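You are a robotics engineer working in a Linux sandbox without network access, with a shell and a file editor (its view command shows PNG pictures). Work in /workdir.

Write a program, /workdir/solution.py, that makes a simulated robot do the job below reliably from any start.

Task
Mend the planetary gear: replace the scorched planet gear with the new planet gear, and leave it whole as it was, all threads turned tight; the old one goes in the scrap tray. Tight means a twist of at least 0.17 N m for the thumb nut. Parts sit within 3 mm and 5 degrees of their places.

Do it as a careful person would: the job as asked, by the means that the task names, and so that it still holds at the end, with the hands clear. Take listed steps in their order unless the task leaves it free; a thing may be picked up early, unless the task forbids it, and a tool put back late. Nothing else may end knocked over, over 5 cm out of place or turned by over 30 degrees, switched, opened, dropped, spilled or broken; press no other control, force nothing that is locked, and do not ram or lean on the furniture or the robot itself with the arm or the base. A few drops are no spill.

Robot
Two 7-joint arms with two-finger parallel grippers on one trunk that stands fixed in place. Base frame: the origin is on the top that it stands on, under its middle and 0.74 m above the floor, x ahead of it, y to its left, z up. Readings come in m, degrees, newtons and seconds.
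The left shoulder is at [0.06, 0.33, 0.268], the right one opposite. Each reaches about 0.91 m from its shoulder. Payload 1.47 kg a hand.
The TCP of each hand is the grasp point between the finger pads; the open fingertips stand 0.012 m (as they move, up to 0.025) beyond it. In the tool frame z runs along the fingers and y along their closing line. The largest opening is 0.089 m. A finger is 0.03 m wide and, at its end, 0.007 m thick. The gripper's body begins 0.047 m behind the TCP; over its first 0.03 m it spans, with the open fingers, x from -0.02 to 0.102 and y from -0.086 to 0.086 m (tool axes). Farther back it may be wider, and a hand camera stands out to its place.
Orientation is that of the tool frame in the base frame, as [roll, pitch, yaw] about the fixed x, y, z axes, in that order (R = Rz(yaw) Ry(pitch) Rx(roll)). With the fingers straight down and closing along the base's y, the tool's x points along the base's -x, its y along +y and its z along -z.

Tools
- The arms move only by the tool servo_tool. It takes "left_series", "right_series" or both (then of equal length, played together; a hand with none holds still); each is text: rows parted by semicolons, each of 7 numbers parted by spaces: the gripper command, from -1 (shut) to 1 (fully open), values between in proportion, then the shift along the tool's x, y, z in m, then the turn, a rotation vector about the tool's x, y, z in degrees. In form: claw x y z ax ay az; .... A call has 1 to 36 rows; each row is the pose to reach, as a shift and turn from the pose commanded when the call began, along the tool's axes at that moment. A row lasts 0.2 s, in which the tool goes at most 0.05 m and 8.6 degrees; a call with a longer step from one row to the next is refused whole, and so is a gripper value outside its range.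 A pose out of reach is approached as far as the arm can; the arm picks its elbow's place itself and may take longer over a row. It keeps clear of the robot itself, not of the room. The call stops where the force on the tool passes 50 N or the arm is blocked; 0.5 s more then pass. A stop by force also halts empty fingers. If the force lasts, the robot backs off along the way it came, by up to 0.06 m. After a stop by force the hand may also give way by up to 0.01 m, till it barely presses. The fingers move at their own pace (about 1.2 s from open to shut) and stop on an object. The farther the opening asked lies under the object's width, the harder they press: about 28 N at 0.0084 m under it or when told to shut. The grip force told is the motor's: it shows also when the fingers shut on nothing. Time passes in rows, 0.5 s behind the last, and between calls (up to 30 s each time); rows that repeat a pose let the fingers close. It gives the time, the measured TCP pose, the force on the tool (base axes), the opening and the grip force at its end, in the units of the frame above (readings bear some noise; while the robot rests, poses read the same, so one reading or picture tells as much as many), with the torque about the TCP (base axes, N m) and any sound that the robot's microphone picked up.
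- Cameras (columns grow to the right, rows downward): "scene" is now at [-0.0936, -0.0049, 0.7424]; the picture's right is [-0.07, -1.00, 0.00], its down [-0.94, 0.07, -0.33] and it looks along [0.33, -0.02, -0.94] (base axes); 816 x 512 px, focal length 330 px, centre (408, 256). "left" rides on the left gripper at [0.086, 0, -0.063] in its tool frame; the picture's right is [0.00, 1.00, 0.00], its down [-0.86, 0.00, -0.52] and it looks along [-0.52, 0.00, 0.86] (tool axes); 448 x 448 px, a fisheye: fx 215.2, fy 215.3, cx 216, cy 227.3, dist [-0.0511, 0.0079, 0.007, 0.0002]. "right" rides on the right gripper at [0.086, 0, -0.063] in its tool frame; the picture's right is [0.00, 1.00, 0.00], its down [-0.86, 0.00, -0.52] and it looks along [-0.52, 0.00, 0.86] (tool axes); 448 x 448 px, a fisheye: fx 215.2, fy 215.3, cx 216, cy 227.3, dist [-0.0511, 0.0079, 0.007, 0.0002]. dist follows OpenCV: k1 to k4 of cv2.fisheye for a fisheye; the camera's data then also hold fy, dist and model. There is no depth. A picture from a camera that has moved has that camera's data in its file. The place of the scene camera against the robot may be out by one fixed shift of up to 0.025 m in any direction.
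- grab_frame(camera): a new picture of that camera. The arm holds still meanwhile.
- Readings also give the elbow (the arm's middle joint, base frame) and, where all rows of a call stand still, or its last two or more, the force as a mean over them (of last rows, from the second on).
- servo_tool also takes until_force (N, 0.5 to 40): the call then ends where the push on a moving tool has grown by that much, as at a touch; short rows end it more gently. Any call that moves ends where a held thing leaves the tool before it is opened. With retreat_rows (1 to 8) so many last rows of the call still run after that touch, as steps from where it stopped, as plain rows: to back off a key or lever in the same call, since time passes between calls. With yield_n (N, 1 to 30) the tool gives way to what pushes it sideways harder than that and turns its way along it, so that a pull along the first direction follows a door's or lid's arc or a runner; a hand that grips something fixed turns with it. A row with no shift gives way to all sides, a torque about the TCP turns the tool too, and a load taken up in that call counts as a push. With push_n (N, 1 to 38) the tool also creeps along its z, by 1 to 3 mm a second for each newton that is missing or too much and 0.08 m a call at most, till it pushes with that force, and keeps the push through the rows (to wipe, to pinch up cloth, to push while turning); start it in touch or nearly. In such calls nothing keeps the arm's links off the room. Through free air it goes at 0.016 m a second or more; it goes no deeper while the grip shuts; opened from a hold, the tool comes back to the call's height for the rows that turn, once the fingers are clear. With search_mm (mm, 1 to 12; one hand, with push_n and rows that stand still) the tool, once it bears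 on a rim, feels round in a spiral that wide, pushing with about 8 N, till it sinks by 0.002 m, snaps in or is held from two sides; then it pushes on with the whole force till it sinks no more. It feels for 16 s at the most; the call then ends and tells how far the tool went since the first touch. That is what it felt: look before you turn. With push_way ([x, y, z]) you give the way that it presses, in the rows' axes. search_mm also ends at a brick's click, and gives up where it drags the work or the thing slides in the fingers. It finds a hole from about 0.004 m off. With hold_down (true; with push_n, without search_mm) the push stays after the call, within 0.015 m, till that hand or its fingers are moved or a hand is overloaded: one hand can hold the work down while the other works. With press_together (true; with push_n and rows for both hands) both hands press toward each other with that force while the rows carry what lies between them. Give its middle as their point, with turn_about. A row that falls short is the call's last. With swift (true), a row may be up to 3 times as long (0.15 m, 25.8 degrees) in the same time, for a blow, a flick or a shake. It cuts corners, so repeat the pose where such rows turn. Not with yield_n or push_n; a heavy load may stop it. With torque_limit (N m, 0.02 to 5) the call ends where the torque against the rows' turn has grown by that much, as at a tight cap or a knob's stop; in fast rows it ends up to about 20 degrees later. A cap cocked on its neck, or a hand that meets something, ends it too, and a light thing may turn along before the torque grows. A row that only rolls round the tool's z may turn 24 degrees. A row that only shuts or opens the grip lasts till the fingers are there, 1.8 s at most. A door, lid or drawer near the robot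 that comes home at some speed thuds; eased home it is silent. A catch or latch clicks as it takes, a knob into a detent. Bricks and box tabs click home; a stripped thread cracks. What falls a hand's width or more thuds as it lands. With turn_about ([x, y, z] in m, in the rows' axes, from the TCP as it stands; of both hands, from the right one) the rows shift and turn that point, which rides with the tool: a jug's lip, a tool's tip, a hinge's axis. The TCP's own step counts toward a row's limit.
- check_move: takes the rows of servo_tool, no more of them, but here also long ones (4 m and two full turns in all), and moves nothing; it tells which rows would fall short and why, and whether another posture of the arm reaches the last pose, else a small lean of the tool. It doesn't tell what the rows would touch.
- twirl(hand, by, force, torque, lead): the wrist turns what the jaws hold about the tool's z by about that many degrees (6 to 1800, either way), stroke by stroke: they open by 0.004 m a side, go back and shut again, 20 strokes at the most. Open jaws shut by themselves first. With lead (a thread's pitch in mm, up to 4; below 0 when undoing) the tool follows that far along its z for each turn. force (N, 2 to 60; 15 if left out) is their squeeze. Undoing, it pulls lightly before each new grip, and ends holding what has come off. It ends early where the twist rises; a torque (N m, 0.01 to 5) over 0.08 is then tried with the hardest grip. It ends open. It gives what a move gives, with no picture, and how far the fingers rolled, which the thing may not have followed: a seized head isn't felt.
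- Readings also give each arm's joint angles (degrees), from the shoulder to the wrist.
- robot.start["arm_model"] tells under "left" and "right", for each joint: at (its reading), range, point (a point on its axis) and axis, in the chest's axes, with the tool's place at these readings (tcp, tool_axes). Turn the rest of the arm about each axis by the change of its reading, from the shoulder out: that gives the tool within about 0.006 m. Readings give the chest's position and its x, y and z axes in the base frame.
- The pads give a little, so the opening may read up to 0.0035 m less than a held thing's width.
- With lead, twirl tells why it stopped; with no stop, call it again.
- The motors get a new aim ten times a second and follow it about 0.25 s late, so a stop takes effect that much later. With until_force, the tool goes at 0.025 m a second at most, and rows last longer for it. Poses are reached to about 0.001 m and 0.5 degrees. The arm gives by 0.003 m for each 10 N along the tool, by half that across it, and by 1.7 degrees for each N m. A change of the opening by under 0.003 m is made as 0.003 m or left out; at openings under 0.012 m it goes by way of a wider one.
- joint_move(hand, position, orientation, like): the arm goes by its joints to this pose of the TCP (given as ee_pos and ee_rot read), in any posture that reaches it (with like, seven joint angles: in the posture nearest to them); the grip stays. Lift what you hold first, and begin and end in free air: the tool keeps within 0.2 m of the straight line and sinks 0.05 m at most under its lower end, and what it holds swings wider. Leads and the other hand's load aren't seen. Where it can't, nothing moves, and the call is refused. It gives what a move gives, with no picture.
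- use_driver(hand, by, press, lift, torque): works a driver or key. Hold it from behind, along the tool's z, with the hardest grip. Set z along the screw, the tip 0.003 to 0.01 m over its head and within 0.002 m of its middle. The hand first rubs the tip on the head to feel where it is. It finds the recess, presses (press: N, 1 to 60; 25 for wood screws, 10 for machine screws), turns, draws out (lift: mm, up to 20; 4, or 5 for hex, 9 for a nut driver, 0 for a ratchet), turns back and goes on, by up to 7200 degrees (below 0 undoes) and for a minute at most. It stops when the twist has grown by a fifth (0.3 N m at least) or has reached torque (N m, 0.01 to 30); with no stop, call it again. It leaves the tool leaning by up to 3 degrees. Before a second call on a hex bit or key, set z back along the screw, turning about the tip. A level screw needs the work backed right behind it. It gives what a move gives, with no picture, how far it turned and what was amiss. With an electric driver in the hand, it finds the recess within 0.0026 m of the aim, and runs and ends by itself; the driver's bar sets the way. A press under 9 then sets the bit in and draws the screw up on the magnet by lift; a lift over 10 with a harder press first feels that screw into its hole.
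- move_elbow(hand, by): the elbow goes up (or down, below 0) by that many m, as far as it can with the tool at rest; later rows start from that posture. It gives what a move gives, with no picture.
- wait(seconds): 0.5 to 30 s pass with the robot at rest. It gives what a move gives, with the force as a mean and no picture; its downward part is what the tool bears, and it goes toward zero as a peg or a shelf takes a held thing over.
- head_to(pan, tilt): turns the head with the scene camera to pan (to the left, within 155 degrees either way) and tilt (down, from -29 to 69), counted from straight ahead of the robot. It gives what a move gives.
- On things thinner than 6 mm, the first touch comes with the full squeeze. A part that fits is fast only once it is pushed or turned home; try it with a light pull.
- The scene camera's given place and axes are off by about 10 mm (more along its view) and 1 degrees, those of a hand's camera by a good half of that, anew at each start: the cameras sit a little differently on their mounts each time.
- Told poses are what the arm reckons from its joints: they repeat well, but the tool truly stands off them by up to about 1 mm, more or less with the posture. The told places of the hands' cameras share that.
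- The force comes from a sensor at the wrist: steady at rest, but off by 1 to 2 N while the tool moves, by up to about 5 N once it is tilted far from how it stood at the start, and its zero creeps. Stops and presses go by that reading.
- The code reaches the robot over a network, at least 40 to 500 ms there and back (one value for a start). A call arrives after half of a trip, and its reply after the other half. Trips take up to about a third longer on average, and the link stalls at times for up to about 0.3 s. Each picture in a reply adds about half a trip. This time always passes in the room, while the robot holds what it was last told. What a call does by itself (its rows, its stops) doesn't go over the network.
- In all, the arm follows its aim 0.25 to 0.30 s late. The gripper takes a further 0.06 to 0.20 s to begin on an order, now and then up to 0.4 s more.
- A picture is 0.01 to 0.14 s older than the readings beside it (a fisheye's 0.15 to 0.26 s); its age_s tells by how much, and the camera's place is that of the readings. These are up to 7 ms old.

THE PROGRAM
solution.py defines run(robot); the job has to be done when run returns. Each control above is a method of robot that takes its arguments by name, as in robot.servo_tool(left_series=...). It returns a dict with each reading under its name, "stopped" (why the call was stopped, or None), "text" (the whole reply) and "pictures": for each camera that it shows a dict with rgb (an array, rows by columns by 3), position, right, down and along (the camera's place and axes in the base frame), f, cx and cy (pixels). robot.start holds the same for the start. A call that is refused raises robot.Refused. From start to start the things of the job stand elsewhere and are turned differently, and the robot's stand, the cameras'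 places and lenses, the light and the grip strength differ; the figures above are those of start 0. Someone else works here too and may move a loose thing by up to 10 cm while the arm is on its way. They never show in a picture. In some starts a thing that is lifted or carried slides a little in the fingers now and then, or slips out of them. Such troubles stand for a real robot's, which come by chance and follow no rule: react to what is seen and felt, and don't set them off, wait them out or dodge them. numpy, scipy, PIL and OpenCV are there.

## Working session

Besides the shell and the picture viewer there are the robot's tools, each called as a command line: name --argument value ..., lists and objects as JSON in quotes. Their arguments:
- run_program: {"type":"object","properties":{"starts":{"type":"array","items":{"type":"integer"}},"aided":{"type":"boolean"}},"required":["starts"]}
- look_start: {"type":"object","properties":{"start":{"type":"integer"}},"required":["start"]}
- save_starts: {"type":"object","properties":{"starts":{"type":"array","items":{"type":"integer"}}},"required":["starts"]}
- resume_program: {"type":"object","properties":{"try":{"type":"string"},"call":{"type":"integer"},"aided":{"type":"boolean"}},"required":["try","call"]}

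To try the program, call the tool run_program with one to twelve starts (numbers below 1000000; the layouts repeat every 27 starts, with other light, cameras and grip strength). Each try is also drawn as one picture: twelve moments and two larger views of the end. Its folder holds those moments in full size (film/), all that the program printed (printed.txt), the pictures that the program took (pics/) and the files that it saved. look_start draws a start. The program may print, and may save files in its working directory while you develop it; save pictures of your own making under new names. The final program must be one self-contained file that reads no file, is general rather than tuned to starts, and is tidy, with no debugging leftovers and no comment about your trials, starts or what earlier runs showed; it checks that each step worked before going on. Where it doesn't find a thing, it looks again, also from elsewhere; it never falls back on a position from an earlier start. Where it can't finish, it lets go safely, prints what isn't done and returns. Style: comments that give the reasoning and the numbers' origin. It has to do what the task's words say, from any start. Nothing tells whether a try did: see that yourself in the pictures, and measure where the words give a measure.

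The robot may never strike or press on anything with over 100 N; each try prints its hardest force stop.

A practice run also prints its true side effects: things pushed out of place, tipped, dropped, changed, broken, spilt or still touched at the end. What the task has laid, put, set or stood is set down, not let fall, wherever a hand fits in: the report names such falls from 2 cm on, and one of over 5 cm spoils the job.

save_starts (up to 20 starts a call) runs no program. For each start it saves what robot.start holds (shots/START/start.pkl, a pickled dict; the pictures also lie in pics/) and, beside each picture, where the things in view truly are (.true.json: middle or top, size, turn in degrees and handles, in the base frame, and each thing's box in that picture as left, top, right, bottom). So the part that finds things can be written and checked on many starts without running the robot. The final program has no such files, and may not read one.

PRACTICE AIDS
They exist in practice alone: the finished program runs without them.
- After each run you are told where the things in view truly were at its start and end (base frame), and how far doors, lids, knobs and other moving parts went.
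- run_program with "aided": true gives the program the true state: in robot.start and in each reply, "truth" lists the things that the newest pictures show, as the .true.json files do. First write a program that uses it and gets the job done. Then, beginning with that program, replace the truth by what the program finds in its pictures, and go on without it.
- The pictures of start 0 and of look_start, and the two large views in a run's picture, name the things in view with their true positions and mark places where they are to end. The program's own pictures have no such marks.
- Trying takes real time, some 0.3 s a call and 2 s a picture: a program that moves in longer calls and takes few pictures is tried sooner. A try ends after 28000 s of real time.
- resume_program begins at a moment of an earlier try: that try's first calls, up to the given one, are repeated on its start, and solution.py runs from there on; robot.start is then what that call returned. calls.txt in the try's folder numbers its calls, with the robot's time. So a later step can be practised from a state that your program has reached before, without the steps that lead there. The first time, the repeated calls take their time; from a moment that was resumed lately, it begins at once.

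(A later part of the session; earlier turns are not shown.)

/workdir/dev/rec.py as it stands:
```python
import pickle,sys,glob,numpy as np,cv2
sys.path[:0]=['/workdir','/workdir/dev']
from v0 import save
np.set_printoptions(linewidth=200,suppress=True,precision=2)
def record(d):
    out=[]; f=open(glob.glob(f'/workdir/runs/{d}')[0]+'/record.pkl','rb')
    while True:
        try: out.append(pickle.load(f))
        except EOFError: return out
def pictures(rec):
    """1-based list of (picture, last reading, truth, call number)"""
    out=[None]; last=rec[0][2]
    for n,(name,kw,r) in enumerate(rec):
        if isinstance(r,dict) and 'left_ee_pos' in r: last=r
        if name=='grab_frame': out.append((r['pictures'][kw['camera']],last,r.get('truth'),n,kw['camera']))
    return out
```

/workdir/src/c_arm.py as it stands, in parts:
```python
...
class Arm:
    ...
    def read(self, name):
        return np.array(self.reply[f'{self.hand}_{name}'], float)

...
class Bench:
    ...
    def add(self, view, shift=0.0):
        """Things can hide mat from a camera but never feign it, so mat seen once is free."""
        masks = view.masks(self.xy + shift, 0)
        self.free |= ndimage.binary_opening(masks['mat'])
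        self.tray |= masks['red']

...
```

```bash
cd /workdir && cat > dev/events.py <<'E'
"""Timeline of odd moves from truth: things that move while not held, and that shift against the hand while held."""
import sys; sys.path.insert(0,'/workdir/dev')
from rec import *
from scipy.spatial.transform import Rotation as R
NAMES=('planet gear','planet carrier','thumb nut','hand wheel','scorched planet gear','scrap','ring gear','sun gear')
def events(d):
    rec=record(d); things=[]; out=[]
    last=None
    for n,(name,kw,r) in enumerate(rec):
        if not isinstance(r,dict) or 'left_ee_pos' not in r or 'truth' not in r: continue
        cur=[t for t in r['truth'] if t['name'] in NAMES]
        used=set()
        pos=lambda t:np.array(t.get('centre',t.get('top')))
        pairs=sorted([(np.linalg.norm(pos(t)-o['p']),i,j) for i,t in enumerate(cur) for j,o in enumerate(things) if o['name']==t['name']])
        mi={};mj=set()
        for dd,i,j in pairs:
            if i in mi or j in mj: continue
            mi[i]=j;mj.add(j)
        for i,t in enumerate(cur):
            p=pos(t)
            if i not in mi:
                things.append(dict(name=t['name'],p=p,yaw=t['yaw'],tilt=t.get('tilt',0),rel=None,n=n)); continue
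            o=things[mi[i]]
            rel=None
            for h in('left','right'):
                e=np.array(r[h+'_ee_pos'])
                if np.linalg.norm(e-p)<0.05 and r[h+'_finger_force']>5:
                    M=R.from_euler('xyz',r[h+'_ee_rot'],degrees=True).as_matrix()
                    eyaw=r[h+'_ee_rot'][2]
                    rel=np.r_[(p-e)@M*1000,t['yaw']-eyaw,t.get('tilt',0)]
            if rel is not None and o['rel'] is not None and t['name']!='ring gear':
                dlt=rel-o['rel']; dlt[3]=(dlt[3]+180)%360-180
                if np.abs(dlt[:3]).max()>2.2 or abs(dlt[3])>4 or abs(dlt[4])>2:
                    if p[2]>0.08 or t['name'] not in('thumb nut','sun gear') : out.append(f"c{n} t{r['t']:.0f} SLIDE {t['name']} {np.round(dlt,1)} at {p} since c{o['n']}")
            elif rel is None and o['rel'] is None:
                if np.linalg.norm(p-o['p'])>0.0025 or abs((t['yaw']-o['yaw']+180)%360-180)>5 or abs(t.get('tilt',0)-o['tilt'])>3:
                    out.append(f"c{n} t{r['t']:.0f} MOVED {t['name']} {o['p']}->{p} yaw {o['yaw']}->{t['yaw']} tilt {t.get('tilt')} since c{o['n']} ({name})")
            elif rel is None and o['rel'] is not None and np.linalg.norm(p-o['p'])>0.004:
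                out.append(f"c{n} t{r['t']:.0f} LEFT {t['name']} {o['p']}->{p} yaw {o['yaw']}->{t['yaw']} tilt {t.get('tilt')} since c{o['n']} {str(r['stopped'])[:60]}")
            o.update(p=p,yaw=t['yaw'],tilt=t.get('tilt',0),rel=rel,n=n)
    return out
if __name__=='__main__':
    np.set_printoptions(precision=3)
    for a in sys.argv[1:]:
        for d in sorted(glob.glob('/workdir/runs/'+a)):
            d=d.split('/')[-1]; print('==',d)
            for l in events(d): print('  ',l)
E
python dev/events.py '018_*' '016_*' | cut -c1-180
```

```text
== 018_start0
   c133 t202 SLIDE planet carrier [  -0.2   64.3    0.3 -143.3    0. ] at [ 0.134 -0.035  0.049] since c131
   c417 t684 SLIDE planet carrier [  0.1 -64.4  -0.7 143.1   0. ] at [ 0.134 -0.035  0.049] since c416
   c418 t688 SLIDE planet carrier [   0.5   64.7   -1.1 -143.2    0. ] at [ 0.134 -0.035  0.049] since c417
   c419 t691 SLIDE planet carrier [  0.2 -64.5  -0.3 143.    0. ] at [ 0.134 -0.035  0.049] since c418
   c420 t695 SLIDE planet carrier [  -0.7   64.4    1.4 -143.1    0. ] at [ 0.134 -0.035  0.049] since c419
   c421 t697 SLIDE planet carrier [  0.2 -64.4  -0.4 143.5   0. ] at [ 0.134 -0.035  0.049] since c420
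   c422 t701 SLIDE planet carrier [  -0.3   64.3   -0.6 -143.4    0. ] at [ 0.134 -0.035  0.049] since c421
   c423 t703 SLIDE planet carrier [  0.1 -64.3  -0.3 143.2   0. ] at [ 0.134 -0.035  0.049] since c422
   c426 t710 SLIDE planet carrier [  -0.3   64.4   -1.  -142.9    0. ] at [ 0.134 -0.035  0.049] since c425
   c427 t712 SLIDE planet carrier [  0.2 -64.6  -0.7 143.3   0. ] at [ 0.134 -0.035  0.049] since c426
   c428 t715 SLIDE planet carrier [  -0.3   64.6    0.9 -143.3    0. ] at [ 0.134 -0.035  0.049] since c427
   c429 t717 SLIDE planet carrier [ -0.1 -64.6  -0.5 143.4   0. ] at [ 0.134 -0.035  0.049] since c428
   c430 t721 SLIDE planet carrier [  -0.2   64.6   -0.4 -143.4    0. ] at [ 0.134 -0.035  0.049] since c429
   c431 t723 SLIDE planet carrier [ -0.1 -64.3  -0.2 143.2   0. ] at [ 0.134 -0.035  0.049] since c430
   c432 t726 SLIDE planet carrier [  -0.2   64.2    0.1 -143.3    0. ] at [ 0.134 -0.035  0.049] since c431
   c433 t728 SLIDE planet carrier [  0.4 -64.1  -0.7 143.4   0. ] at [ 0.134 -0.035  0.049] since c432
   c434 t732 SLIDE planet carrier [   0.4   64.2    0.6 -143.3    0. ] at [ 0.134 -0.035  0.049] since c433
   c435 t735 SLIDE planet carrier [ -0.1 -64.2  -0.5 143.5   0. ] at [ 0.134 -0.035  0.049] since c434
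   c436 t739 SLIDE planet carrier [  -0.1   64.2   -0.4 -143.4    0. ] at [ 0.134 -0.035  0.049] since c435
   c437 t741 SLIDE planet carrier [  0.5 -64.2  -0.3 143.3   0. ] at [ 0.134 -0.035  0.049] since c436
   c438 t744 SLIDE planet carrier [  -0.9   64.2    0.2 -143.2    0. ] at [ 0.134 -0.035  0.049] since c437
   c439 t746 SLIDE planet carrier [  0.4 -64.5  -0.3 143.1   0. ] at [ 0.134 -0.035  0.049] since c438
   c440 t750 SLIDE planet carrier [  -0.2   64.4   -0.5 -143.2    0. ] at [ 0.134 -0.035  0.049] since c439
   c441 t754 SLIDE planet carrier [  0.5 -64.4  -0.6 142.9   0. ] at [ 0.134 -0.035  0.049] since c440
   c442 t758 SLIDE planet carrier [  -0.1   64.3    0.8 -142.9    0. ] at [ 0.134 -0.035  0.049] since c441
   c443 t762 SLIDE planet carrier [  0.  -64.5  -0.6 143.1   0. ] at [ 0.134 -0.035  0.049] since c442
   c444 t765 SLIDE planet carrier [  -0.2   64.7    0.4 -142.9    0. ] at [ 0.134 -0.035  0.049] since c443
   c445 t769 SLIDE planet carrier [  0.2 -64.4  -0.6 142.9   0. ] at [ 0.134 -0.035  0.049] since c444
   c446 t772 SLIDE planet carrier [  -0.3   64.3    0.9 -143.3    0. ] at [ 0.134 -0.035  0.049] since c445
   c447 t776 SLIDE planet carrier [  0.2 -64.3  -1.1 143.2   0. ] at [ 0.134 -0.035  0.049] since c446
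   c448 t780 SLIDE planet carrier [   0.    64.5    0.6 -143.1    0. ] at [ 0.134 -0.035  0.049] since c447
   c449 t782 SLIDE planet carrier [14.4 -9.1 -0.4 28.9  0. ] at [ 0.134 -0.035  0.049] since c448
   c450 t785 SLIDE planet carrier [-14.7   9.3   0.3 -29.    0. ] at [ 0.134 -0.035  0.049] since c449
   c453 t787 SLIDE planet carrier [ 2.  -1.2 -0.   4.1  0. ] at [ 0.134 -0.035  0.049] since c452
   c455 t789 SLIDE planet carrier [ 2.  -1.5 -0.1  4.1  0. ] at [ 0.134 -0.035  0.049] since c454
== 018_start1
   c130 t212 SLIDE planet carrier [  -0.5   64.9   -0.  -143.3    0. ] at [0.134 0.065 0.049] since c128
== 018_start10
   c135 t244 SLIDE planet carrier [   1.8   62.4    0.5 -143.3    0. ] at [0.134 0.015 0.049] since c133
   c364 t680 SLIDE planet carrier [ 53.1  32.7  -0.6 142.8   0. ] at [0.151 0.025 0.049] since c363
   c365 t684 SLIDE planet carrier [ -53.5  -32.7   -1.2 -142.7    0. ] at [0.151 0.025 0.049] since c364
   c366 t686 SLIDE planet carrier [ 53.3  32.6  -0.4 143.1   0. ] at [0.151 0.025 0.049] since c365
   c367 t690 SLIDE planet carrier [ -53.3  -32.4    0.8 -142.9    0. ] at [0.151 0.025 0.049] since c366
   c368 t692 SLIDE planet carrier [ 53.3  32.3  -0.3 142.9   0. ] at [0.151 0.025 0.049] since c367
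   c369 t696 SLIDE planet carrier [ -53.4  -32.6   -0.6 -143.4    0. ] at [0.151 0.025 0.049] since c368
   c370 t699 SLIDE planet carrier [ 53.1  32.7  -0.1 143.2   0. ] at [0.151 0.025 0.049] since c369
   c373 t705 SLIDE planet carrier [ -52.4  -32.7    0.1 -143.1    0. ] at [0.151 0.025 0.049] since c372
   c374 t708 SLIDE planet carrier [ 52.9  32.7  -0.3 143.    0. ] at [0.151 0.025 0.049] since c373
   c375 t711 SLIDE planet carrier [ -53.2  -32.6   -0.7 -143.     0. ] at [0.151 0.025 0.049] since c374
   c376 t714 SLIDE planet carrier [ 53.2  32.7  -0.1 143.    0. ] at [0.151 0.025 0.049] since c375
   c377 t718 SLIDE planet carrier [ -53.3  -32.6    0.2 -142.7    0. ] at [0.151 0.025 0.049] since c376
   c378 t720 SLIDE planet carrier [ 53.3  32.5  -0.3 142.9   0. ] at [0.151 0.025 0.049] since c377
   c379 t724 SLIDE planet carrier [ -53.2  -32.7   -0.3 -143.2    0. ] at [0.151 0.025 0.049] since c378
   c380 t726 SLIDE planet carrier [ 52.8  32.8  -0.3 143.    0. ] at [0.151 0.025 0.049] since c379
   c381 t730 SLIDE planet carrier [ -52.4  -33.2   -0.4 -143.     0. ] at [0.151 0.025 0.049] since c380
   c382 t733 SLIDE planet carrier [ 52.9  32.9  -0.1 143.    0. ] at [0.151 0.025 0.049] since c381
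   c383 t736 SLIDE planet carrier [ -53.6  -32.7   -0.4 -143.     0. ] at [0.151 0.025 0.049] since c382
   c384 t739 SLIDE planet carrier [ 52.9  32.9  -0.2 143.1   0. ] at [0.151 0.025 0.049] since c383
   c385 t742 SLIDE planet carrier [ -52.7  -32.9    0.6 -143.2    0. ] at [0.151 0.025 0.049] since c384
   c386 t745 SLIDE planet carrier [ 52.8  32.7  -0.5 143.1   0. ] at [0.151 0.025 0.049] since c385
   c387 t749 SLIDE planet carrier [ -52.7  -32.5   -0.3 -143.     0. ] at [0.151 0.025 0.049] since c386
   c388 t753 SLIDE planet carrier [ 53.2  32.4  -0.2 143.    0. ] at [0.151 0.025 0.049] since c387
   c389 t758 SLIDE planet carrier [ -53.   -32.3    0.3 -142.8    0. ] at [0.151 0.025 0.049] since c388
   c390 t762 SLIDE planet carrier [ 53.   32.3  -0.4 142.7   0. ] at [0.151 0.025 0.049] since c389
   c391 t766 SLIDE planet carrier [ -53.2  -32.4   -0.5 -142.8    0. ] at [0.151 0.025 0.049] since c390
   c392 t770 SLIDE planet carrier [ 52.9  32.6  -0.  142.9   0. ] at [0.151 0.025 0.049] since c391
   c393 t773 SLIDE planet carrier [ -52.9  -32.5    0.9 -142.9    0. ] at [0.151 0.025 0.049] since c392
   c394 t777 SLIDE planet carrier [ 53.   32.6  -0.3 142.8   0. ] at [0.151 0.025 0.049] since c393
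   c395 t782 SLIDE planet carrier [ -52.8  -33.     0.4 -143.     0. ] at [0.151 0.025 0.049] since c394
   c396 t784 SLIDE planet carrier [ 0.7 17.8 -0.1 31.6  0. ] at [0.151 0.025 0.049] since c395
   c397 t787 SLIDE planet carrier [ -0.5 -18.   -0.1 -32.    0. ] at [0.151 0.025 0.049] since c396
   c399 t789 SLIDE planet carrier [-0.4  2.3 -0.1  4.   0. ] at [0.151 0.025 0.049] since c398
   c400 t790 SLIDE planet carrier [-0.3  2.3  0.   4.   0. ] at [0.151 0.025 0.049] since c399
   c402 t792 SLIDE planet carrier [0.4 2.4 0.  4.1 0. ] at [0.151 0.025 0.049] since c401
   c499 t988 MOVED thumb nut [ 0.084 -0.118  0.011]->[ 0.08  -0.118  0.011] yaw 129.0->128.0 tilt 0 since c497 (servo_tool)
   c500 t990 MOVED thumb nut [ 0.08  -0.118  0.011]->[-0.002 -0.123  0.011] yaw 128.0->127.0 tilt 0 since c499 (wait)
== 018_start11
   c134 t209 SLIDE planet carrier [  -1.7  -64.5    0.2 -142.9    0. ] at [0.166 0.035 0.049] since c132
   c397 t673 SLIDE planet gear [-0.   0.2  0.   4.1  0. ] at [ 0.132 -0.004  0.026] since c396
   c427 t706 SLIDE planet carrier [  1.7  62.7  -0.6 142.8   0. ] at [0.167 0.035 0.049] since c426
   c428 t710 SLIDE planet carrier [  -2.7  -62.6   -0.9 -142.9    0. ] at [0.167 0.035 0.049] since c427
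   c429 t712 SLIDE planet carrier [  2.   62.8  -0.3 143.4   0. ] at [0.167 0.035 0.049] since c428
   c430 t715 SLIDE planet carrier [  -2.1  -63.     0.4 -143.6    0. ] at [0.167 0.035 0.049] since c429
   c431 t717 SLIDE planet carrier [  1.9  62.8  -0.3 143.6   0. ] at [0.167 0.035 0.049] since c430
   c432 t721 SLIDE planet carrier [  -1.8  -62.7   -0.2 -143.4    0. ] at [0.167 0.035 0.049] since c431
   c433 t723 SLIDE planet carrier [  1.6  62.6  -0.3 143.3   0. ] at [0.167 0.035 0.049] since c432
   c436 t728 SLIDE planet carrier [  -1.4  -62.5   -0.6 -143.2    0. ] at [0.167 0.035 0.049] since c435
   c437 t730 SLIDE planet carrier [  1.6  62.9  -0.3 142.9   0. ] at [0.167 0.035 0.049] since c436
   c438 t734 SLIDE planet carrier [  -1.8  -62.8    0.5 -142.7    0. ] at [0.167 0.035 0.049] since c437
   c439 t736 SLIDE planet carrier [  2.   62.5  -0.2 142.9   0. ] at [0.167 0.035 0.049] since c438
   c440 t739 SLIDE planet carrier [  -1.6  -62.6   -1.  -143.2    0. ] at [0.167 0.035 0.049] since c439
   c441 t742 SLIDE planet carrier [  1.7  62.5  -0.3 143.2   0. ] at [0.167 0.035 0.049] since c440
   c442 t746 SLIDE planet carrier [  -1.9  -62.5    1.  -143.3    0. ] at [0.167 0.035 0.049] since c441
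   c443 t748 SLIDE planet carrier [  1.9  62.8  -0.5 143.3   0. ] at [0.167 0.035 0.049] since c442
   c444 t752 SLIDE planet carrier [  -1.9  -62.8    0.  -143.2    0. ] at [0.167 0.035 0.049] since c443
   c445 t754 SLIDE planet carrier [  2.1  62.9  -0.5 143.6   0. ] at [0.167 0.035 0.049] since c444
   c446 t758 SLIDE planet carrier [  -2.3  -63.1    0.4 -143.7    0. ] at [0.167 0.035 0.049] since c445
   c447 t760 SLIDE planet carrier [  2.   62.7  -0.2 143.6   0. ] at [0.167 0.035 0.049] since c446
   c448 t764 SLIDE planet carrier [  -1.8  -62.7   -1.5 -143.5    0. ] at [0.167 0.035 0.049] since c447
   c449 t766 SLIDE planet carrier [  1.9  63.1  -0.3 143.6   0. ] at [0.167 0.035 0.049] since c448
   c450 t769 SLIDE planet carrier [  -2.   -63.1   -0.1 -143.7    0. ] at [0.167 0.035 0.049] since c449
   c451 t773 SLIDE planet carrier [  1.8  62.8  -0.2 143.4   0. ] at [0.167 0.035 0.049] since c450
   c452 t776 SLIDE planet carrier [  -1.1  -62.8    0.1 -143.     0. ] at [0.167 0.035 0.049] since c451
   c453 t780 SLIDE planet carrier [  1.8  62.6  -0.5 142.7   0. ] at [0.167 0.035 0.049] since c452
   c454 t784 SLIDE planet carrier [  -2.6  -62.4    0.3 -142.9    0. ] at [0.167 0.035 0.049] since c453
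   c455 t788 SLIDE planet carrier [  1.7  62.5  -0.3 143.1   0. ] at [0.167 0.035 0.049] since c454
   c456 t792 SLIDE planet carrier [  -2.   -62.8    0.3 -143.     0. ] at [0.167 0.035 0.049] since c455
   c457 t795 SLIDE planet carrier [  1.8  62.9  -0.3 143.1   0. ] at [0.167 0.035 0.049] since c456
   c458 t799 SLIDE planet carrier [  -1.1  -62.8   -0.1 -143.4    0. ] at [0.167 0.035 0.049] since c457
   c459 t801 SLIDE planet carrier [-11.1   6.6   0.   22.5   0. ] at [0.167 0.035 0.049] since c458
   c460 t803 SLIDE planet carrier [ 11.3  -6.7  -0.2 -22.9   0. ] at [0.167 0.035 0.049] since c459
   c464 t807 SLIDE planet carrier [-2.1  1.3  0.   4.1  0. ] at [0.167 0.035 0.049] since c463
   c467 t810 SLIDE planet carrier [-1.8  1.6 -0.2  4.1  0. ] at [0.167 0.035 0.049] since c466
== 018_start12
   c116 t189 SLIDE thumb nut [ 0.1 -1.  -1.4 11.2  1. ] at [ 0.286 -0.084  0.104] since c112
   c136 t213 SLIDE planet carrier [   0.    64.7    0.3 -142.9    0. ] at [ 0.134 -0.085  0.049] since c134
   c202 t413 SLIDE thumb nut [ 0.2  0.3 -0.4 20.6  0. ] at [ 0.286 -0.013  0.104] since c198
   c329 t549 SLIDE planet carrier [-0.4  0.8  0.2  0.4  3. ] at [ 0.134 -0.085  0.058] since c328
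   c330 t551 SLIDE planet carrier [-0.3 -0.9 -0.2 -0.3 -3. ] at [ 0.133 -0.085  0.049] since c329
   c430 t717 SLIDE planet carrier [  0.2 -62.7  -0.7 143.    0. ] at [ 0.133 -0.085  0.049] since c429
   c431 t721 SLIDE planet carrier [  -0.3   63.    -0.6 -143.2    0. ] at [ 0.133 -0.085  0.049] since c430
   c432 t723 SLIDE planet carrier [  0.7 -63.   -0.7 143.5   0. ] at [ 0.133 -0.085  0.049] since c431
   c433 t727 SLIDE planet carrier [  -1.    62.9   -0.4 -143.2    0. ] at [ 0.133 -0.085  0.049] since c432
   c434 t729 SLIDE planet carrier [  0.  -62.9  -0.5 143.    0. ] at [ 0.133 -0.085  0.049] since c433
   c435 t732 SLIDE planet carrier [   0.5   62.9    0.6 -143.1    0. ] at [ 0.133 -0.085  0.049] since c434
   c436 t734 SLIDE planet carrier [  0.3 -62.8  -0.4 143.1   0. ] at [ 0.133 -0.085  0.049] since c435
   c439 t739 SLIDE planet carrier [  -1.    62.9   -0.2 -143.1    0. ] at [ 0.133 -0.085  0.049] since c438
   c440 t741 SLIDE planet carrier [  0.4 -63.   -0.5 143.2   0. ] at [ 0.133 -0.085  0.049] since c439
   c441 t745 SLIDE planet carrier [  -0.1   63.     0.5 -143.3    0. ] at [ 0.133 -0.085  0.049] since c440
   c442 t747 SLIDE planet carrier [  0.5 -63.   -0.4 143.5   0. ] at [ 0.133 -0.085  0.049] since c441
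   c443 t751 SLIDE planet carrier [  -0.3   62.8   -0.4 -143.5    0. ] at [ 0.133 -0.085  0.049] since c442
   c444 t754 SLIDE planet carrier [ -0.2 -62.6  -0.5 143.3   0. ] at [ 0.133 -0.085  0.049] since c443
   c445 t758 SLIDE planet carrier [  -0.3   62.7    1.3 -143.3    0. ] at [ 0.133 -0.085  0.049] since c444
   c446 t760 SLIDE planet carrier [  0.  -62.8  -0.4 143.6   0. ] at [ 0.133 -0.085  0.049] since c445
   c447 t764 SLIDE planet carrier [   0.6   62.8   -0.5 -143.5    0. ] at [ 0.133 -0.085  0.049] since c446
   c448 t766 SLIDE planet carrier [ -0.3 -62.8  -0.4 143.2   0. ] at [ 0.133 -0.085  0.049] since c447
   c449 t769 SLIDE planet carrier [   0.2   62.9   -0.4 -143.2    0. ] at [ 0.133 -0.085  0.049] since c448
   c450 t771 SLIDE planet carrier [ -0.1 -63.1  -0.5 143.4   0. ] at [ 0.133 -0.085  0.049] since c449
   c451 t775 SLIDE planet carrier [  -0.2   63.     0.6 -143.4    0. ] at [ 0.133 -0.085  0.049] since c450
   c452 t777 SLIDE planet carrier [  0.  -62.9  -0.5 143.5   0. ] at [ 0.133 -0.085  0.049] since c451
   c453 t780 SLIDE planet carrier [  -0.4   62.9   -0.8 -143.6    0. ] at [ 0.133 -0.085  0.049] since c452
   c454 t784 SLIDE planet carrier [  0.4 -62.9  -0.5 143.3   0. ] at [ 0.133 -0.085  0.049] since c453
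   c455 t788 SLIDE planet carrier [   0.    62.8    0.6 -143.1    0. ] at [ 0.133 -0.085  0.049] since c454
   c456 t792 SLIDE planet carrier [  0.4 -62.7  -0.6 143.    0. ] at [ 0.133 -0.085  0.049] since c455
   c457 t796 SLIDE planet carrier [  -0.7   62.7    0.4 -143.     0. ] at [ 0.133 -0.085  0.049] since c456
   c458 t800 SLIDE planet carrier [  0.2 -62.8  -0.8 143.2   0. ] at [ 0.133 -0.085  0.049] since c457
   c459 t803 SLIDE planet carrier [   0.8   63.1    0.4 -143.3    0. ] at [ 0.133 -0.085  0.049] since c458
   c460 t807 SLIDE planet carrier [  0.1 -62.9  -0.  143.3   0. ] at [ 0.133 -0.085  0.049] since c459
   c461 t810 SLIDE planet carrier [  -0.9   62.7    0.3 -143.2    0. ] at [ 0.133 -0.085  0.049] since c460
< truncated lines 151-244 >
...lanet carrier [-2.1  1.4 -0.1  4.1  0. ] at [ 0.151 -0.094  0.049] since c549
   c553 t1092 SLIDE planet carrier [-1.6  1.8 -0.   4.1  0. ] at [ 0.151 -0.094  0.049] since c552
   c555 t1094 SLIDE planet carrier [-1.5  2.1  0.1  4.3  0. ] at [ 0.151 -0.094  0.049] since c554
   c559 t1099 SLIDE planet carrier [-0.8  2.3 -0.1  4.2  0. ] at [ 0.151 -0.094  0.049] since c558
   c560 t1100 SLIDE planet carrier [-0.6  2.2 -0.2  3.9  0. ] at [ 0.151 -0.094  0.049] since c559
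== 018_start7
   c137 t225 SLIDE planet carrier [  -0.2   64.7    0.1 -143.4    0. ] at [ 0.134 -0.035  0.049] since c135
   c420 t749 SLIDE planet carrier [  0.2 -64.9  -0.3 143.    0. ] at [ 0.134 -0.035  0.049] since c419
   c421 t752 SLIDE planet carrier [   0.6   64.7   -1.1 -142.9    0. ] at [ 0.134 -0.035  0.049] since c420
   c422 t755 SLIDE planet carrier [ -0.1 -65.   -0.6 143.2   0. ] at [ 0.134 -0.035  0.049] since c421
   c423 t758 SLIDE planet carrier [   0.2   65.2   -0.1 -143.3    0. ] at [ 0.134 -0.035  0.049] since c422
   c424 t760 SLIDE planet carrier [ -0.1 -65.   -0.1 143.6   0. ] at [ 0.134 -0.035  0.049] since c423
   c425 t765 SLIDE planet carrier [  -0.1   64.8   -0.5 -143.5    0. ] at [ 0.134 -0.035  0.049] since c424
   c426 t767 SLIDE planet carrier [  0.2 -64.9  -0.6 143.5   0. ] at [ 0.134 -0.035  0.049] since c425
   c429 t773 SLIDE planet carrier [   0.1   65.     0.2 -143.5    0. ] at [ 0.134 -0.035  0.049] since c428
   c430 t775 SLIDE planet carrier [  0.1 -65.   -0.6 143.5   0. ] at [ 0.134 -0.035  0.049] since c429
   c431 t779 SLIDE planet carrier [   0.6   64.8    0.1 -143.2    0. ] at [ 0.134 -0.035  0.049] since c430
   c432 t781 SLIDE planet carrier [ -0.6 -64.7  -0.5 143.2   0. ] at [ 0.134 -0.035  0.049] since c431
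   c433 t785 SLIDE planet carrier [  -0.2   64.7   -0.  -143.3    0. ] at [ 0.134 -0.035  0.049] since c432
   c434 t787 SLIDE planet carrier [ -0.2 -64.8  -0.5 143.5   0. ] at [ 0.134 -0.035  0.049] since c433
   c435 t791 SLIDE planet carrier [   0.2   64.9    0.1 -143.3    0. ] at [ 0.134 -0.035  0.049] since c434
   c436 t793 SLIDE planet carrier [ -0.6 -64.7  -0.4 143.1   0. ] at [ 0.134 -0.035  0.049] since c435
   c437 t797 SLIDE planet carrier [   0.1   64.7    0.2 -143.6    0. ] at [ 0.134 -0.035  0.049] since c436
   c438 t799 SLIDE planet carrier [ -0.3 -64.8  -0.6 143.6   0. ] at [ 0.134 -0.035  0.049] since c437
   c439 t803 SLIDE planet carrier [   0.6   64.7    0.  -143.4    0. ] at [ 0.134 -0.035  0.049] since c438
   c440 t805 SLIDE planet carrier [ -0.2 -64.7  -0.5 143.4   0. ] at [ 0.134 -0.035  0.049] since c439
   c441 t809 SLIDE planet carrier [  -0.1   64.9    0.3 -143.5    0. ] at [ 0.134 -0.035  0.049] since c440
   c442 t811 SLIDE planet carrier [ -0.1 -64.9  -0.4 143.4   0. ] at [ 0.134 -0.035  0.049] since c441
   c443 t815 SLIDE planet carrier [   0.5   64.7    0.7 -143.1    0. ] at [ 0.134 -0.035  0.049] since c442
   c444 t819 SLIDE planet carrier [ -0.3 -64.7  -0.8 142.9   0. ] at [ 0.134 -0.035  0.049] since c443
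   c445 t822 SLIDE planet carrier [  -0.    64.6    0.6 -143.2    0. ] at [ 0.134 -0.035  0.049] since c444
   c446 t826 SLIDE planet carrier [ -0.3 -64.7  -0.5 143.4   0. ] at [ 0.134 -0.035  0.049] since c445
   c447 t830 SLIDE planet carrier [   0.9   64.7    0.4 -143.3    0. ] at [ 0.134 -0.035  0.049] since c446
   c448 t834 SLIDE planet carrier [  0.3 -64.9  -0.8 143.2   0. ] at [ 0.134 -0.035  0.049] since c447
   c449 t837 SLIDE planet carrier [  -0.6   65.1    0.8 -143.1    0. ] at [ 0.134 -0.035  0.049] since c448
   c450 t841 SLIDE planet carrier [ -0.4 -65.   -0.3 143.1   0. ] at [ 0.134 -0.035  0.049] since c449
   c451 t845 SLIDE planet carrier [   0.6   64.8   -0.1 -143.2    0. ] at [ 0.134 -0.035  0.049] since c450
   c452 t847 SLIDE planet carrier [12.5 -7.4  0.  24.5  0. ] at [ 0.134 -0.035  0.049] since c451
   c453 t850 SLIDE planet carrier [-12.7   7.5   0.1 -24.7   0. ] at [ 0.134 -0.035  0.049] since c452
   c455 t852 SLIDE planet carrier [ 2.2 -1.  -0.   4.   0. ] at [ 0.134 -0.035  0.049] since c454
   c457 t853 SLIDE planet carrier [ 2.1 -1.2  0.   4.1  0. ] at [ 0.134 -0.035  0.049] since c456
== 018_start8
   c133 t207 SLIDE planet carrier [   0.   -64.2    0.3 -143.     0. ] at [0.166 0.035 0.049] since c131
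   c418 t699 SLIDE planet carrier [ -0.1  62.7  -0.4 143.2   0. ] at [0.167 0.035 0.049] since c417
   c419 t703 SLIDE planet carrier [  -0.2  -62.2   -0.6 -143.3    0. ] at [0.167 0.035 0.049] since c418
   c420 t705 SLIDE planet carrier [ -0.3  62.2  -0.6 143.2   0. ] at [0.167 0.035 0.049] since c419
   c421 t708 SLIDE planet carrier [   0.3  -62.5    0.4 -143.1    0. ] at [0.167 0.035 0.049] since c420
   c422 t710 SLIDE planet carrier [ -0.2  62.5  -1.  143.1   0. ] at [0.167 0.035 0.049] since c421
   c423 t714 SLIDE planet carrier [   0.   -62.2    0.5 -143.     0. ] at [0.167 0.035 0.049] since c422
   c424 t716 SLIDE planet carrier [ -0.1  62.3  -0.8 142.9   0. ] at [0.167 0.035 0.049] since c423
   c427 t722 SLIDE planet carrier [   0.8  -62.4   -0.4 -143.     0. ] at [0.167 0.035 0.049] since c426
   c428 t724 SLIDE planet carrier [  0.1  62.3  -0.5 143.5   0. ] at [0.167 0.035 0.049] since c427
   c429 t727 SLIDE planet carrier [  -0.4  -62.4    0.8 -143.6    0. ] at [0.167 0.035 0.049] since c428
   c430 t729 SLIDE planet carrier [ -0.1  62.4  -0.6 143.2   0. ] at [0.167 0.035 0.049] since c429
   c431 t733 SLIDE planet carrier [   0.1  -62.3    0.1 -143.     0. ] at [0.167 0.035 0.049] since c430
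   c432 t736 SLIDE planet carrier [  0.   62.3  -0.7 143.2   0. ] at [0.167 0.035 0.049] since c431
   c433 t739 SLIDE planet carrier [  -0.1  -62.4   -0.  -143.3    0. ] at [0.167 0.035 0.049] since c432
   c434 t741 SLIDE planet carrier [ -0.3  62.4  -0.4 143.2   0. ] at [0.167 0.035 0.049] since c433
   c435 t744 SLIDE planet carrier [   0.3  -62.5    0.  -143.1    0. ] at [0.167 0.035 0.049] since c434
   c436 t746 SLIDE planet carrier [ -0.2  62.5  -0.4 143.2   0. ] at [0.167 0.035 0.049] since c435
   c437 t750 SLIDE planet carrier [   0.2  -62.5   -0.  -143.2    0. ] at [0.167 0.035 0.049] since c436
   c438 t752 SLIDE planet carrier [ -0.3  62.5  -0.5 143.3   0. ] at [0.167 0.035 0.049] since c437
   c439 t755 SLIDE planet carrier [   0.2  -62.5    0.1 -143.2    0. ] at [0.167 0.035 0.049] since c438
   c440 t757 SLIDE planet carrier [ -0.4  62.6  -0.5 143.2   0. ] at [0.167 0.035 0.049] since c439
   c441 t761 SLIDE planet carrier [   0.6  -62.5    0.5 -143.4    0. ] at [0.167 0.035 0.049] since c440
   c442 t764 SLIDE planet carrier [ -0.4  62.5  -0.8 143.4   0. ] at [0.167 0.035 0.049] since c441
   c443 t768 SLIDE planet carrier [   0.4  -62.5    0.8 -143.3    0. ] at [0.167 0.035 0.049] since c442
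   c444 t772 SLIDE planet carrier [ -0.3  62.5  -0.5 143.4   0. ] at [0.167 0.035 0.049] since c443
   c445 t775 SLIDE planet carrier [  -0.3  -62.5    0.1 -143.5    0. ] at [0.167 0.035 0.049] since c444
   c446 t779 SLIDE planet carrier [  0.2  62.6  -1.  143.6   0. ] at [0.167 0.035 0.049] since c445
   c447 t783 SLIDE planet carrier [  -0.4  -62.5    0.4 -143.2    0. ] at [0.167 0.035 0.049] since c446
   c448 t787 SLIDE planet carrier [  0.2  62.6  -0.7 143.2   0. ] at [0.167 0.035 0.049] since c447
   c449 t791 SLIDE planet carrier [   0.3  -62.9    0.5 -143.7    0. ] at [0.167 0.035 0.049] since c448
   c450 t792 SLIDE planet carrier [-13.8   8.7  -0.1  28.6   0. ] at [0.167 0.035 0.049] since c449
   c451 t795 SLIDE planet carrier [ 14.1  -8.7   0.7 -28.8   0. ] at [0.167 0.035 0.049] since c450
   c456 t799 SLIDE planet carrier [-2.   1.3 -0.1  4.1  0. ] at [0.167 0.035 0.049] since c455
== 018_start9
   c69 t72 SLIDE hand wheel [-0.5 -0.3 -0.9 10.  -1. ] at [0.303 0.043 0.105] since c65
   c135 t213 SLIDE planet carrier [  -0.1  -64.7    0.1 -143.2    0. ] at [0.166 0.035 0.049] since c133
   c302 t512 MOVED planet carrier [ 0.293 -0.117  0.01 ]->[ 0.258 -0.139  0.01 ] yaw -90.0->-90.0 tilt 0 since c300 (servo_tool)
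   c303 t513 MOVED planet carrier [ 0.258 -0.139  0.01 ]->[ 0.221 -0.162  0.01 ] yaw -90.0->-90.0 tilt 0 since c302 (wait)
   c432 t715 SLIDE planet carrier [  0.2  62.9  -0.5 143.6   0. ] at [0.167 0.035 0.049] since c431
   c433 t720 SLIDE planet carrier [   0.3  -62.8   -0.8 -143.6    0. ] at [0.167 0.035 0.049] since c432
   c434 t722 SLIDE planet carrier [ -0.2  62.6  -0.6 143.2   0. ] at [0.167 0.035 0.049] since c433
   c435 t725 SLIDE planet carrier [   0.   -62.5    0.4 -142.9    0. ] at [0.167 0.035 0.049] since c434
   c436 t727 SLIDE planet carrier [  0.3  62.9  -0.6 142.8   0. ] at [0.167 0.035 0.049] since c435
   c437 t730 SLIDE planet carrier [  -0.2  -63.     0.  -143.1    0. ] at [0.167 0.035 0.049] since c436
   c438 t733 SLIDE planet carrier [  0.   63.   -0.6 143.    0. ] at [0.167 0.035 0.049] since c437
   c441 t739 SLIDE planet carrier [   0.2  -62.9    1.3 -143.     0. ] at [0.167 0.035 0.049] since c440
   c442 t741 SLIDE planet carrier [  0.   62.7  -0.6 143.2   0. ] at [0.167 0.035 0.049] since c441
   c443 t746 SLIDE planet carrier [  -0.1  -62.7   -0.2 -143.2    0. ] at [0.167 0.035 0.049] since c442
   c444 t748 SLIDE planet carrier [  0.3  62.8  -0.5 143.4   0. ] at [0.167 0.035 0.049] since c443
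   c445 t751 SLIDE planet carrier [  -0.4  -62.8   -1.1 -143.3    0. ] at [0.167 0.035 0.049] since c444
   c446 t753 SLIDE planet carrier [  0.2  62.8  -0.5 143.    0. ] at [0.167 0.035 0.049] since c445
   c447 t757 SLIDE planet carrier [  -0.2  -62.8    0.2 -143.     0. ] at [0.167 0.035 0.049] since c446
   c448 t760 SLIDE planet carrier [  0.2  62.9  -0.8 142.9   0. ] at [0.167 0.035 0.049] since c447
   c449 t764 SLIDE planet carrier [   0.   -63.1    1.1 -143.     0. ] at [0.167 0.035 0.049] since c448
   c450 t766 SLIDE planet carrier [  0.1  63.2  -0.4 143.1   0. ] at [0.167 0.035 0.049] since c449
   c451 t770 SLIDE planet carrier [   0.2  -63.2   -0.7 -143.1    0. ] at [0.167 0.035 0.049] since c450
   c452 t772 SLIDE planet carrier [ -0.1  63.2  -0.5 143.4   0. ] at [0.167 0.035 0.049] since c451
   c453 t776 SLIDE planet carrier [  -0.3  -63.1    0.5 -143.4    0. ] at [0.167 0.035 0.049] since c452
   c454 t778 SLIDE planet carrier [ -0.2  63.   -0.5 143.1   0. ] at [0.167 0.035 0.049] since c453
   c455 t782 SLIDE planet carrier [   0.1  -63.1   -0.3 -143.2    0. ] at [0.167 0.035 0.049] since c454
   c456 t786 SLIDE planet carrier [ -0.1  63.2  -0.6 143.1   0. ] at [0.167 0.035 0.049] since c455
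   c457 t790 SLIDE planet carrier [   1.   -62.9    2.  -143.     0. ] at [0.167 0.035 0.049] since c456
   c458 t793 SLIDE planet carrier [ -0.   62.9  -0.2 143.5   0. ] at [0.167 0.035 0.049] since c457
   c459 t798 SLIDE planet carrier [  -0.4  -63.     0.5 -143.5    0. ] at [0.167 0.035 0.049] since c458
   c460 t802 SLIDE planet carrier [ -0.1  62.8  -0.2 143.2   0. ] at [0.167 0.035 0.049] since c459
   c461 t806 SLIDE planet carrier [  -0.2  -62.7   -1.6 -142.8    0. ] at [0.167 0.035 0.049] since c460
   c462 t810 SLIDE planet carrier [  0.4  62.9  -0.4 142.9   0. ] at [0.167 0.035 0.049] since c461
   c463 t813 SLIDE planet carrier [  -0.3  -62.9    0.8 -143.3    0. ] at [0.167 0.035 0.049] since c462
   c464 t815 SLIDE planet carrier [-14.7   9.6  -0.   30.3   0. ] at [0.167 0.035 0.049] since c463
   c465 t818 SLIDE planet carrier [ 14.7  -9.7  -0.3 -30.6   0. ] at [0.167 0.035 0.049] since c464
   c467 t819 SLIDE planet carrier [-2.2  1.   0.   4.   0. ] at [0.167 0.035 0.049] since c466
== 016_start1
   c113 t192 SLIDE thumb nut [-0.5  0.2 -3.4  9.4  0. ] at [0.283 0.063 0.107] since c109
   c136 t220 SLIDE planet carrier [  -0.1   64.8    0.6 -143.     0. ] at [0.134 0.065 0.049] since c134
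== 016_start17
   c134 t226 SLIDE planet carrier [   0.4  -64.8    0.2 -143.2    0. ] at [0.166 0.035 0.049] since c132
   c406 t728 SLIDE planet carrier [ -0.2  64.9  -0.7 142.8   0. ] at [0.166 0.035 0.049] since c405
   c421 t804 SLIDE planet carrier [-3.3 -0.  -0.9 -0.4  0. ] at [0.166 0.035 0.049] since c420
   c424 t809 SLIDE planet carrier [-6.1  2.8 -0.3 11.5  0. ] at [0.166 0.035 0.049] since c423
   c425 t810 SLIDE planet carrier [-6.   4.1 -0.1 12.   0. ] at [0.166 0.035 0.049] since c424
   c426 t811 SLIDE planet carrier [-4.3  5.4 -0.2 12.1  0. ] at [0.166 0.035 0.049] since c425
   c427 t812 SLIDE planet carrier [-4.5  6.5  0.2 12.3  0. ] at [0.166 0.035 0.049] since c426
   c428 t813 SLIDE planet carrier [-2.4  6.5 -0.4 11.5  0. ] at [0.166 0.035 0.049] since c427
   c429 t814 SLIDE planet carrier [-0.9  7.3  0.  12.4  0. ] at [0.166 0.035 0.049] since c428
   c430 t815 SLIDE planet carrier [ 0.5  6.9  0.  11.6  0. ] at [0.166 0.035 0.049] since c429
   c431 t816 SLIDE planet carrier [ 1.   6.7 -0.2 12.2  0. ] at [0.166 0.035 0.049] since c430
== 016_start19
   c134 t206 SLIDE planet carrier [   0.9  -64.3    0.2 -143.3    0. ] at [0.166 0.035 0.049] since c132
   c406 t671 SLIDE planet carrier [ -0.8  62.1  -0.3 143.    0. ] at [0.167 0.035 0.049] since c405
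   c424 t750 SLIDE planet carrier [-6.7  2.7 -0.7 12.   0. ] at [0.167 0.035 0.049] since c423
   c425 t750 SLIDE planet carrier [-4.7  4.  -0.2 11.6  0. ] at [0.167 0.035 0.049] since c424
   c426 t751 SLIDE planet carrier [-5.5  5.1 -0.  12.3  0. ] at [0.167 0.035 0.049] since c425
   c427 t752 SLIDE planet carrier [-2.9  5.9  0.  11.9  0. ] at [0.167 0.035 0.049] since c426
   c428 t754 SLIDE planet carrier [-1.9  6.5  0.3 11.8  0. ] at [0.167 0.035 0.049] since c427
   c429 t754 SLIDE planet carrier [-1.3  7.  -0.2 12.3  0. ] at [0.167 0.035 0.049] since c428
   c430 t756 SLIDE planet carrier [ 1.4  6.8  0.3 12.1  0. ] at [0.167 0.035 0.049] since c429
   c431 t756 SLIDE planet carrier [ 0.9  6.3 -0.2 11.7  0. ] at [0.167 0.035 0.049] since c430
== 016_start6
   c76 t76 SLIDE hand wheel [ 0.8  0.6 -1.3  5.  -1. ] at [ 0.298 -0.036  0.014] since c75
   c112 t176 SLIDE thumb nut [  0.7   0.5  -0.7 -14.6   0. ] at [0.197 0.105 0.105] since c108
   c135 t204 SLIDE planet carrier [   0.6   64.5    0.2 -143.     0. ] at [ 0.134 -0.035  0.049] since c133
   c407 t673 SLIDE planet carrier [ -0.5 -64.1  -0.4 142.9   0. ] at [ 0.134 -0.035  0.049] since c406
   c425 t750 SLIDE planet carrier [ 6.8 -2.9 -0.4 11.6  0. ] at [ 0.134 -0.035  0.049] since c424
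   c426 t751 SLIDE planet carrier [ 6.  -4.  -0.8 12.   0. ] at [ 0.134 -0.035  0.049] since c425
   c427 t752 SLIDE planet carrier [ 4.1 -5.3 -0.1 12.1  0. ] at [ 0.134 -0.035  0.049] since c426
   c428 t753 SLIDE planet carrier [ 3.9 -6.4 -0.3 12.3  0. ] at [ 0.134 -0.035  0.049] since c427
   c429 t754 SLIDE planet carrier [ 1.6 -6.6 -0.3 11.5  0. ] at [ 0.134 -0.035  0.049] since c428
   c430 t755 SLIDE planet carrier [ 0.5 -7.1  0.2 12.1  0. ] at [ 0.134 -0.035  0.049] since c429
   c431 t756 SLIDE planet carrier [-0.3 -7.1 -0.1 12.2  0. ] at [ 0.134 -0.035  0.049] since c430
   c432 t757 SLIDE planet carrier [-1.7 -6.5  0.1 11.7  0. ] at [ 0.134 -0.035  0.049] since c431
```

```bash
cd /workdir && python - <<'E'
s=open('dev/events.py').read()
s=s.replace("if np.linalg.norm(e-p)<0.05 and r[h+'_finger_force']>5:","if np.linalg.norm(e-p)<0.05 and np.linalg.norm((e-p)[:2])<0.02 and r[h+'_finger_force']>5 and abs(r[h+'_finger_gap']-W.get(t['name'],0))<0.0035:")
s=s.replace("def events(d):","W={'planet gear':.0238,'scorched planet gear':.0238,'planet carrier':.030,'thumb nut':.0227,'hand wheel':.039}\ndef events(d):")
s=s.replace("if p[2]>0.08 or t['name'] not in('thumb nut','sun gear') :","if p[2]>0.08 or (t['name']!='thumb nut' and not ('planet gear'==t['name'] and p[2]<0.03 and r[h+'_ee_pos'][2]>0.07)):")
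s=s.replace("for l in events(d): print('  ',l)","for l in events(d)[:10]: print('  ',l)")
open('dev/events.py','w').write(s)
E
python dev/events.py '018_*' '016_*' | cut -c1-170 | grep -v 'SLIDE planet gear .* 0.026'
```

```text
== 018_start0
== 018_start1
== 018_start10
   c499 t988 MOVED thumb nut [ 0.084 -0.118  0.011]->[ 0.08  -0.118  0.011] yaw 129.0->128.0 tilt 0 since c497 (servo_tool)
   c500 t990 MOVED thumb nut [ 0.08  -0.118  0.011]->[-0.002 -0.123  0.011] yaw 128.0->127.0 tilt 0 since c499 (wait)
== 018_start11
== 018_start12
   c116 t189 SLIDE thumb nut [ 0.1 -1.  -1.4 11.2  1. ] at [ 0.286 -0.084  0.104] since c112
   c202 t413 SLIDE thumb nut [ 0.2  0.3 -0.4 20.6  0. ] at [ 0.286 -0.013  0.104] since c198
   c329 t549 SLIDE planet carrier [-0.4  0.8  0.2  0.4  3. ] at [ 0.134 -0.085  0.058] since c328
   c330 t551 SLIDE planet carrier [-0.3 -0.9 -0.2 -0.3 -3. ] at [ 0.133 -0.085  0.049] since c329
== 018_start2
   c308 t462 SLIDE scorched planet gear [ 0.1  0.1 -0.6 -0.1 12. ] at [0.245 0.337 0.096] since c250
   c346 t473 LEFT scorched planet gear [0.231 0.342 0.021]->[0.231 0.342 0.016] yaw 11.0->13.0 tilt 0 since c345 None
== 018_start3
   c158 t330 SLIDE thumb nut [-0.5 -0.3 -0.3 11.7  0. ] at [ 0.204 -0.175  0.103] since c154
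   c292 t563 LEFT planet gear [0.05  0.123 0.022]->[0.168 0.005 0.083] yaw -21.0->43.0 tilt 4 since c289 None
   c293 t564 MOVED planet gear [0.168 0.005 0.083]->[0.167 0.003 0.04 ] yaw 43.0->39.0 tilt 5 since c292 (wait)
== 018_start4
== 018_start5
== 018_start7
== 018_start8
== 018_start9
   c69 t72 SLIDE hand wheel [-0.5 -0.3 -0.9 10.  -1. ] at [0.303 0.043 0.105] since c65
   c302 t512 MOVED planet carrier [ 0.293 -0.117  0.01 ]->[ 0.258 -0.139  0.01 ] yaw -90.0->-90.0 tilt 0 since c300 (servo_tool)
   c303 t513 MOVED planet carrier [ 0.258 -0.139  0.01 ]->[ 0.221 -0.162  0.01 ] yaw -90.0->-90.0 tilt 0 since c302 (wait)
== 016_start1
   c113 t192 SLIDE thumb nut [-0.5  0.2 -3.4  9.4  0. ] at [0.283 0.063 0.107] since c109
== 016_start17
== 016_start19
== 016_start6
   c76 t76 SLIDE hand wheel [ 0.8  0.6 -1.3  5.  -1. ] at [ 0.298 -0.036  0.014] since c75
   c112 t176 SLIDE thumb nut [  0.7   0.5  -0.7 -14.6   0. ] at [0.197 0.105 0.105] since c108
```

```bash
cd /workdir && python - <<'E'
import sys; sys.path.insert(0,'dev')
from rec import *
np.set_printoptions(precision=4)
def show(d,a,b,hand,nm):
    rec=record(d)
    for n in range(a if a>0 else len(rec)+a,b if b else len(rec)):
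        name,kw,r=rec[n]
        if not isinstance(r,dict) or hand+'_ee_pos' not in r: print(n,name); continue
        e=np.array(r[hand+'_ee_pos'])
        th=min([t for t in r['truth'] if t['name']==nm],key=lambda t:np.linalg.norm(np.array(t['centre'])-e),default=None)
        rows=kw.get(hand+'_series','')
        print(n,name,len(rows.split(';')),r['t'],e,r[hand+'_ee_rot'],r[hand+'_finger_gap'],r[hand+'_finger_force'],r[hand+'_ft_force'],th and (th['centre'],th['yaw'],th['tilt']),str(r['stopped'])[:50],[l for l in r['text'].split('\n') if 'heard' in l])
show('018_start1',-8,0,'right','scorched planet gear')
print()
show('018_start3',284,0,'right','planet gear')
print()
show('016_start1',105,118,'right','thumb nut')
print()
show('018_start12',198,204,'right','thumb nut')
E
```

```text
240 servo_tool 6 462.8 [0.1672 0.1038 0.0765] [-179.9, 0.1, 59.9] 0.0338 0.1 [-0.5, -0.1, -0.3] ([0.167, 0.104, 0.026], 71.0, 0) None []
241 servo_tool 1 463.6 [0.1673 0.1039 0.0767] [-179.9, 0.1, 59.9] 0.0338 0.1 [-0.7, 0.0, 0.1] ([0.167, 0.104, 0.026], 71.0, 0) None []
242 servo_tool 1 464.4 [0.1672 0.1039 0.0767] [-179.9, 0.1, 59.9] 0.0338 0.0 [-0.3, 0.0, 0.0] ([0.167, 0.104, 0.026], 71.0, 0) None []
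243 servo_tool 5 466.1 [0.1671 0.104  0.0561] [-179.9, 0.1, 59.9] 0.0338 0.0 [-0.6, 0.1, 0.1] ([0.167, 0.104, 0.026], 71.0, 0) None []
244 servo_tool 1 467.7 [0.1672 0.1039 0.056 ] [-179.9, 0.1, 59.9] 0.0236 28.0 [-0.3, 0.2, -0.1] ([0.167, 0.104, 0.026], 71.0, 0) None []
245 wait 1 468.9 [0.1672 0.1039 0.056 ] [-179.9, 0.1, 59.9] 0.0236 27.8 [-0.5, -0.2, 0.1] ([0.167, 0.104, 0.026], 71.0, 0) None []
246 grab_frame
247 servo_tool 6 471.1 [0.1673 0.1042 0.0764] [-179.9, 0.0, 59.9] 0.0053 16.8 [-0.5, -0.2, 0.2] ([0.168, 0.104, 0.026], 71.0, 0) stopped in row 6 (right hand): the held thing left []

284 servo_tool 1 553.1 [0.0493 0.1229 0.0617] [180.0, 0.0, 0.1] 0.0336 0.1 [0.6, 0.8, 0.2] ([0.05, 0.123, 0.012], -21.0, 0) None []
285 servo_tool 4 554.7 [0.0495 0.1229 0.0427] [180.0, 0.0, 0.1] 0.0336 0.1 [0.6, 1.0, 0.3] ([0.05, 0.123, 0.012], -21.0, 0) None []
286 servo_tool 1 556.4 [0.0496 0.1228 0.0428] [180.0, 0.0, 0.1] 0.0236 27.7 [0.5, 0.9, 0.6] ([0.05, 0.123, 0.012], -21.0, 0) None []
287 wait 1 557.7 [0.0496 0.1228 0.0428] [180.0, 0.0, 0.1] 0.0236 28.0 [0.7, 0.9, 0.5] ([0.05, 0.123, 0.012], -21.0, 0) None []
288 grab_frame
289 servo_tool 3 559.6 [0.0497 0.1227 0.0525] [180.0, 0.0, 0.1] 0.0236 28.0 [0.6, 0.8, -0.2] ([0.05, 0.123, 0.022], -21.0, 0) None []
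290 check_move
291 check_move
292 servo_tool 10 563.0 [0.1677 0.0048 0.1252] [179.9, 0.4, 60.3] 0.0188 9.2 [0.7, 1.1, 0.0] ([0.168, 0.005, 0.083], 43.0, 4) None []
293 wait 1 564.4 [0.1678 0.0048 0.1252] [-179.8, 0.0, 60.3] 0.0 22.5 [0.5, 1.0, 0.0] ([0.167, 0.003, 0.04], 39.0, 5) None []
294 grab_frame

105 servo_tool 17 179.7 [0.1679 0.1052 0.0832] [-179.7, -0.4, 71.7] 0.0224 27.8 [1.1, 8.8, -5.8] ([0.167, 0.104, 0.062], 84.0, 0) None []
106 servo_tool 17 184.7 [0.1677 0.1034 0.0862] [-180.0, -0.2, 71.5] 0.0228 27.7 [-0.2, -0.2, -0.1] ([0.167, 0.102, 0.065], -133.0, 0) None []
107 servo_tool 6 186.6 [0.1676 0.1029 0.1062] [-180.0, -0.2, 71.4] 0.0228 27.6 [-0.2, -0.1, -0.6] ([0.168, 0.102, 0.085], -133.0, 0) None []
108 servo_tool 2 187.6 [0.1675 0.1027 0.125 ] [-180.0, -0.2, 71.4] 0.0228 27.5 [-0.2, 0.4, -0.3] ([0.167, 0.102, 0.104], -133.0, 0) None []
109 wait 1 188.8 [0.1675 0.1028 0.1248] [-180.0, -0.2, 71.4] 0.0228 28.2 [-0.3, 0.3, -0.2] ([0.167, 0.102, 0.104], -133.0, 0) None []
110 grab_frame
111 check_move
112 check_move
113 servo_tool 10 191.9 [0.2845 0.063  0.1244] [-179.9, 0.0, 0.0] 0.022 28.1 [-0.2, 0.3, -0.5] ([0.283, 0.063, 0.107], 165.0, 0) None []
114 wait 1 193.1 [0.2841 0.0632 0.1247] [-179.9, -0.1, 0.2] 0.022 28.1 [-0.1, 0.0, -0.5] ([0.283, 0.063, 0.107], 166.0, 0) None []
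115 grab_frame
116 wait 1 194.5 [0.2841 0.0632 0.1247] [-179.9, -0.1, 0.2] 0.022 28.3 [0.1, 0.2, -0.1] ([0.283, 0.063, 0.107], 166.0, 0) None []
117 grab_frame

198 wait 1 410.2 [ 0.1667 -0.1235  0.1252] [179.8, 0.1, 71.6] 0.0228 27.7 [0.1, 0.3, 0.4] ([0.167, -0.123, 0.104], -136.0, 0) None []
199 grab_frame
200 check_move
201 check_move
202 servo_tool 9 413.1 [ 0.2852 -0.0126  0.1248] [179.9, 0.0, 0.0] 0.0228 27.8 [0.3, 0.4, 0.2] ([0.286, -0.013, 0.104], 173.0, 0) None []
203 wait 1 414.2 [ 0.2849 -0.0129  0.1248] [179.9, -0.1, 0.1] 0.0228 28.3 [0.1, 0.4, 0.2] ([0.286, -0.013, 0.104], 173.0, 0) None []
```

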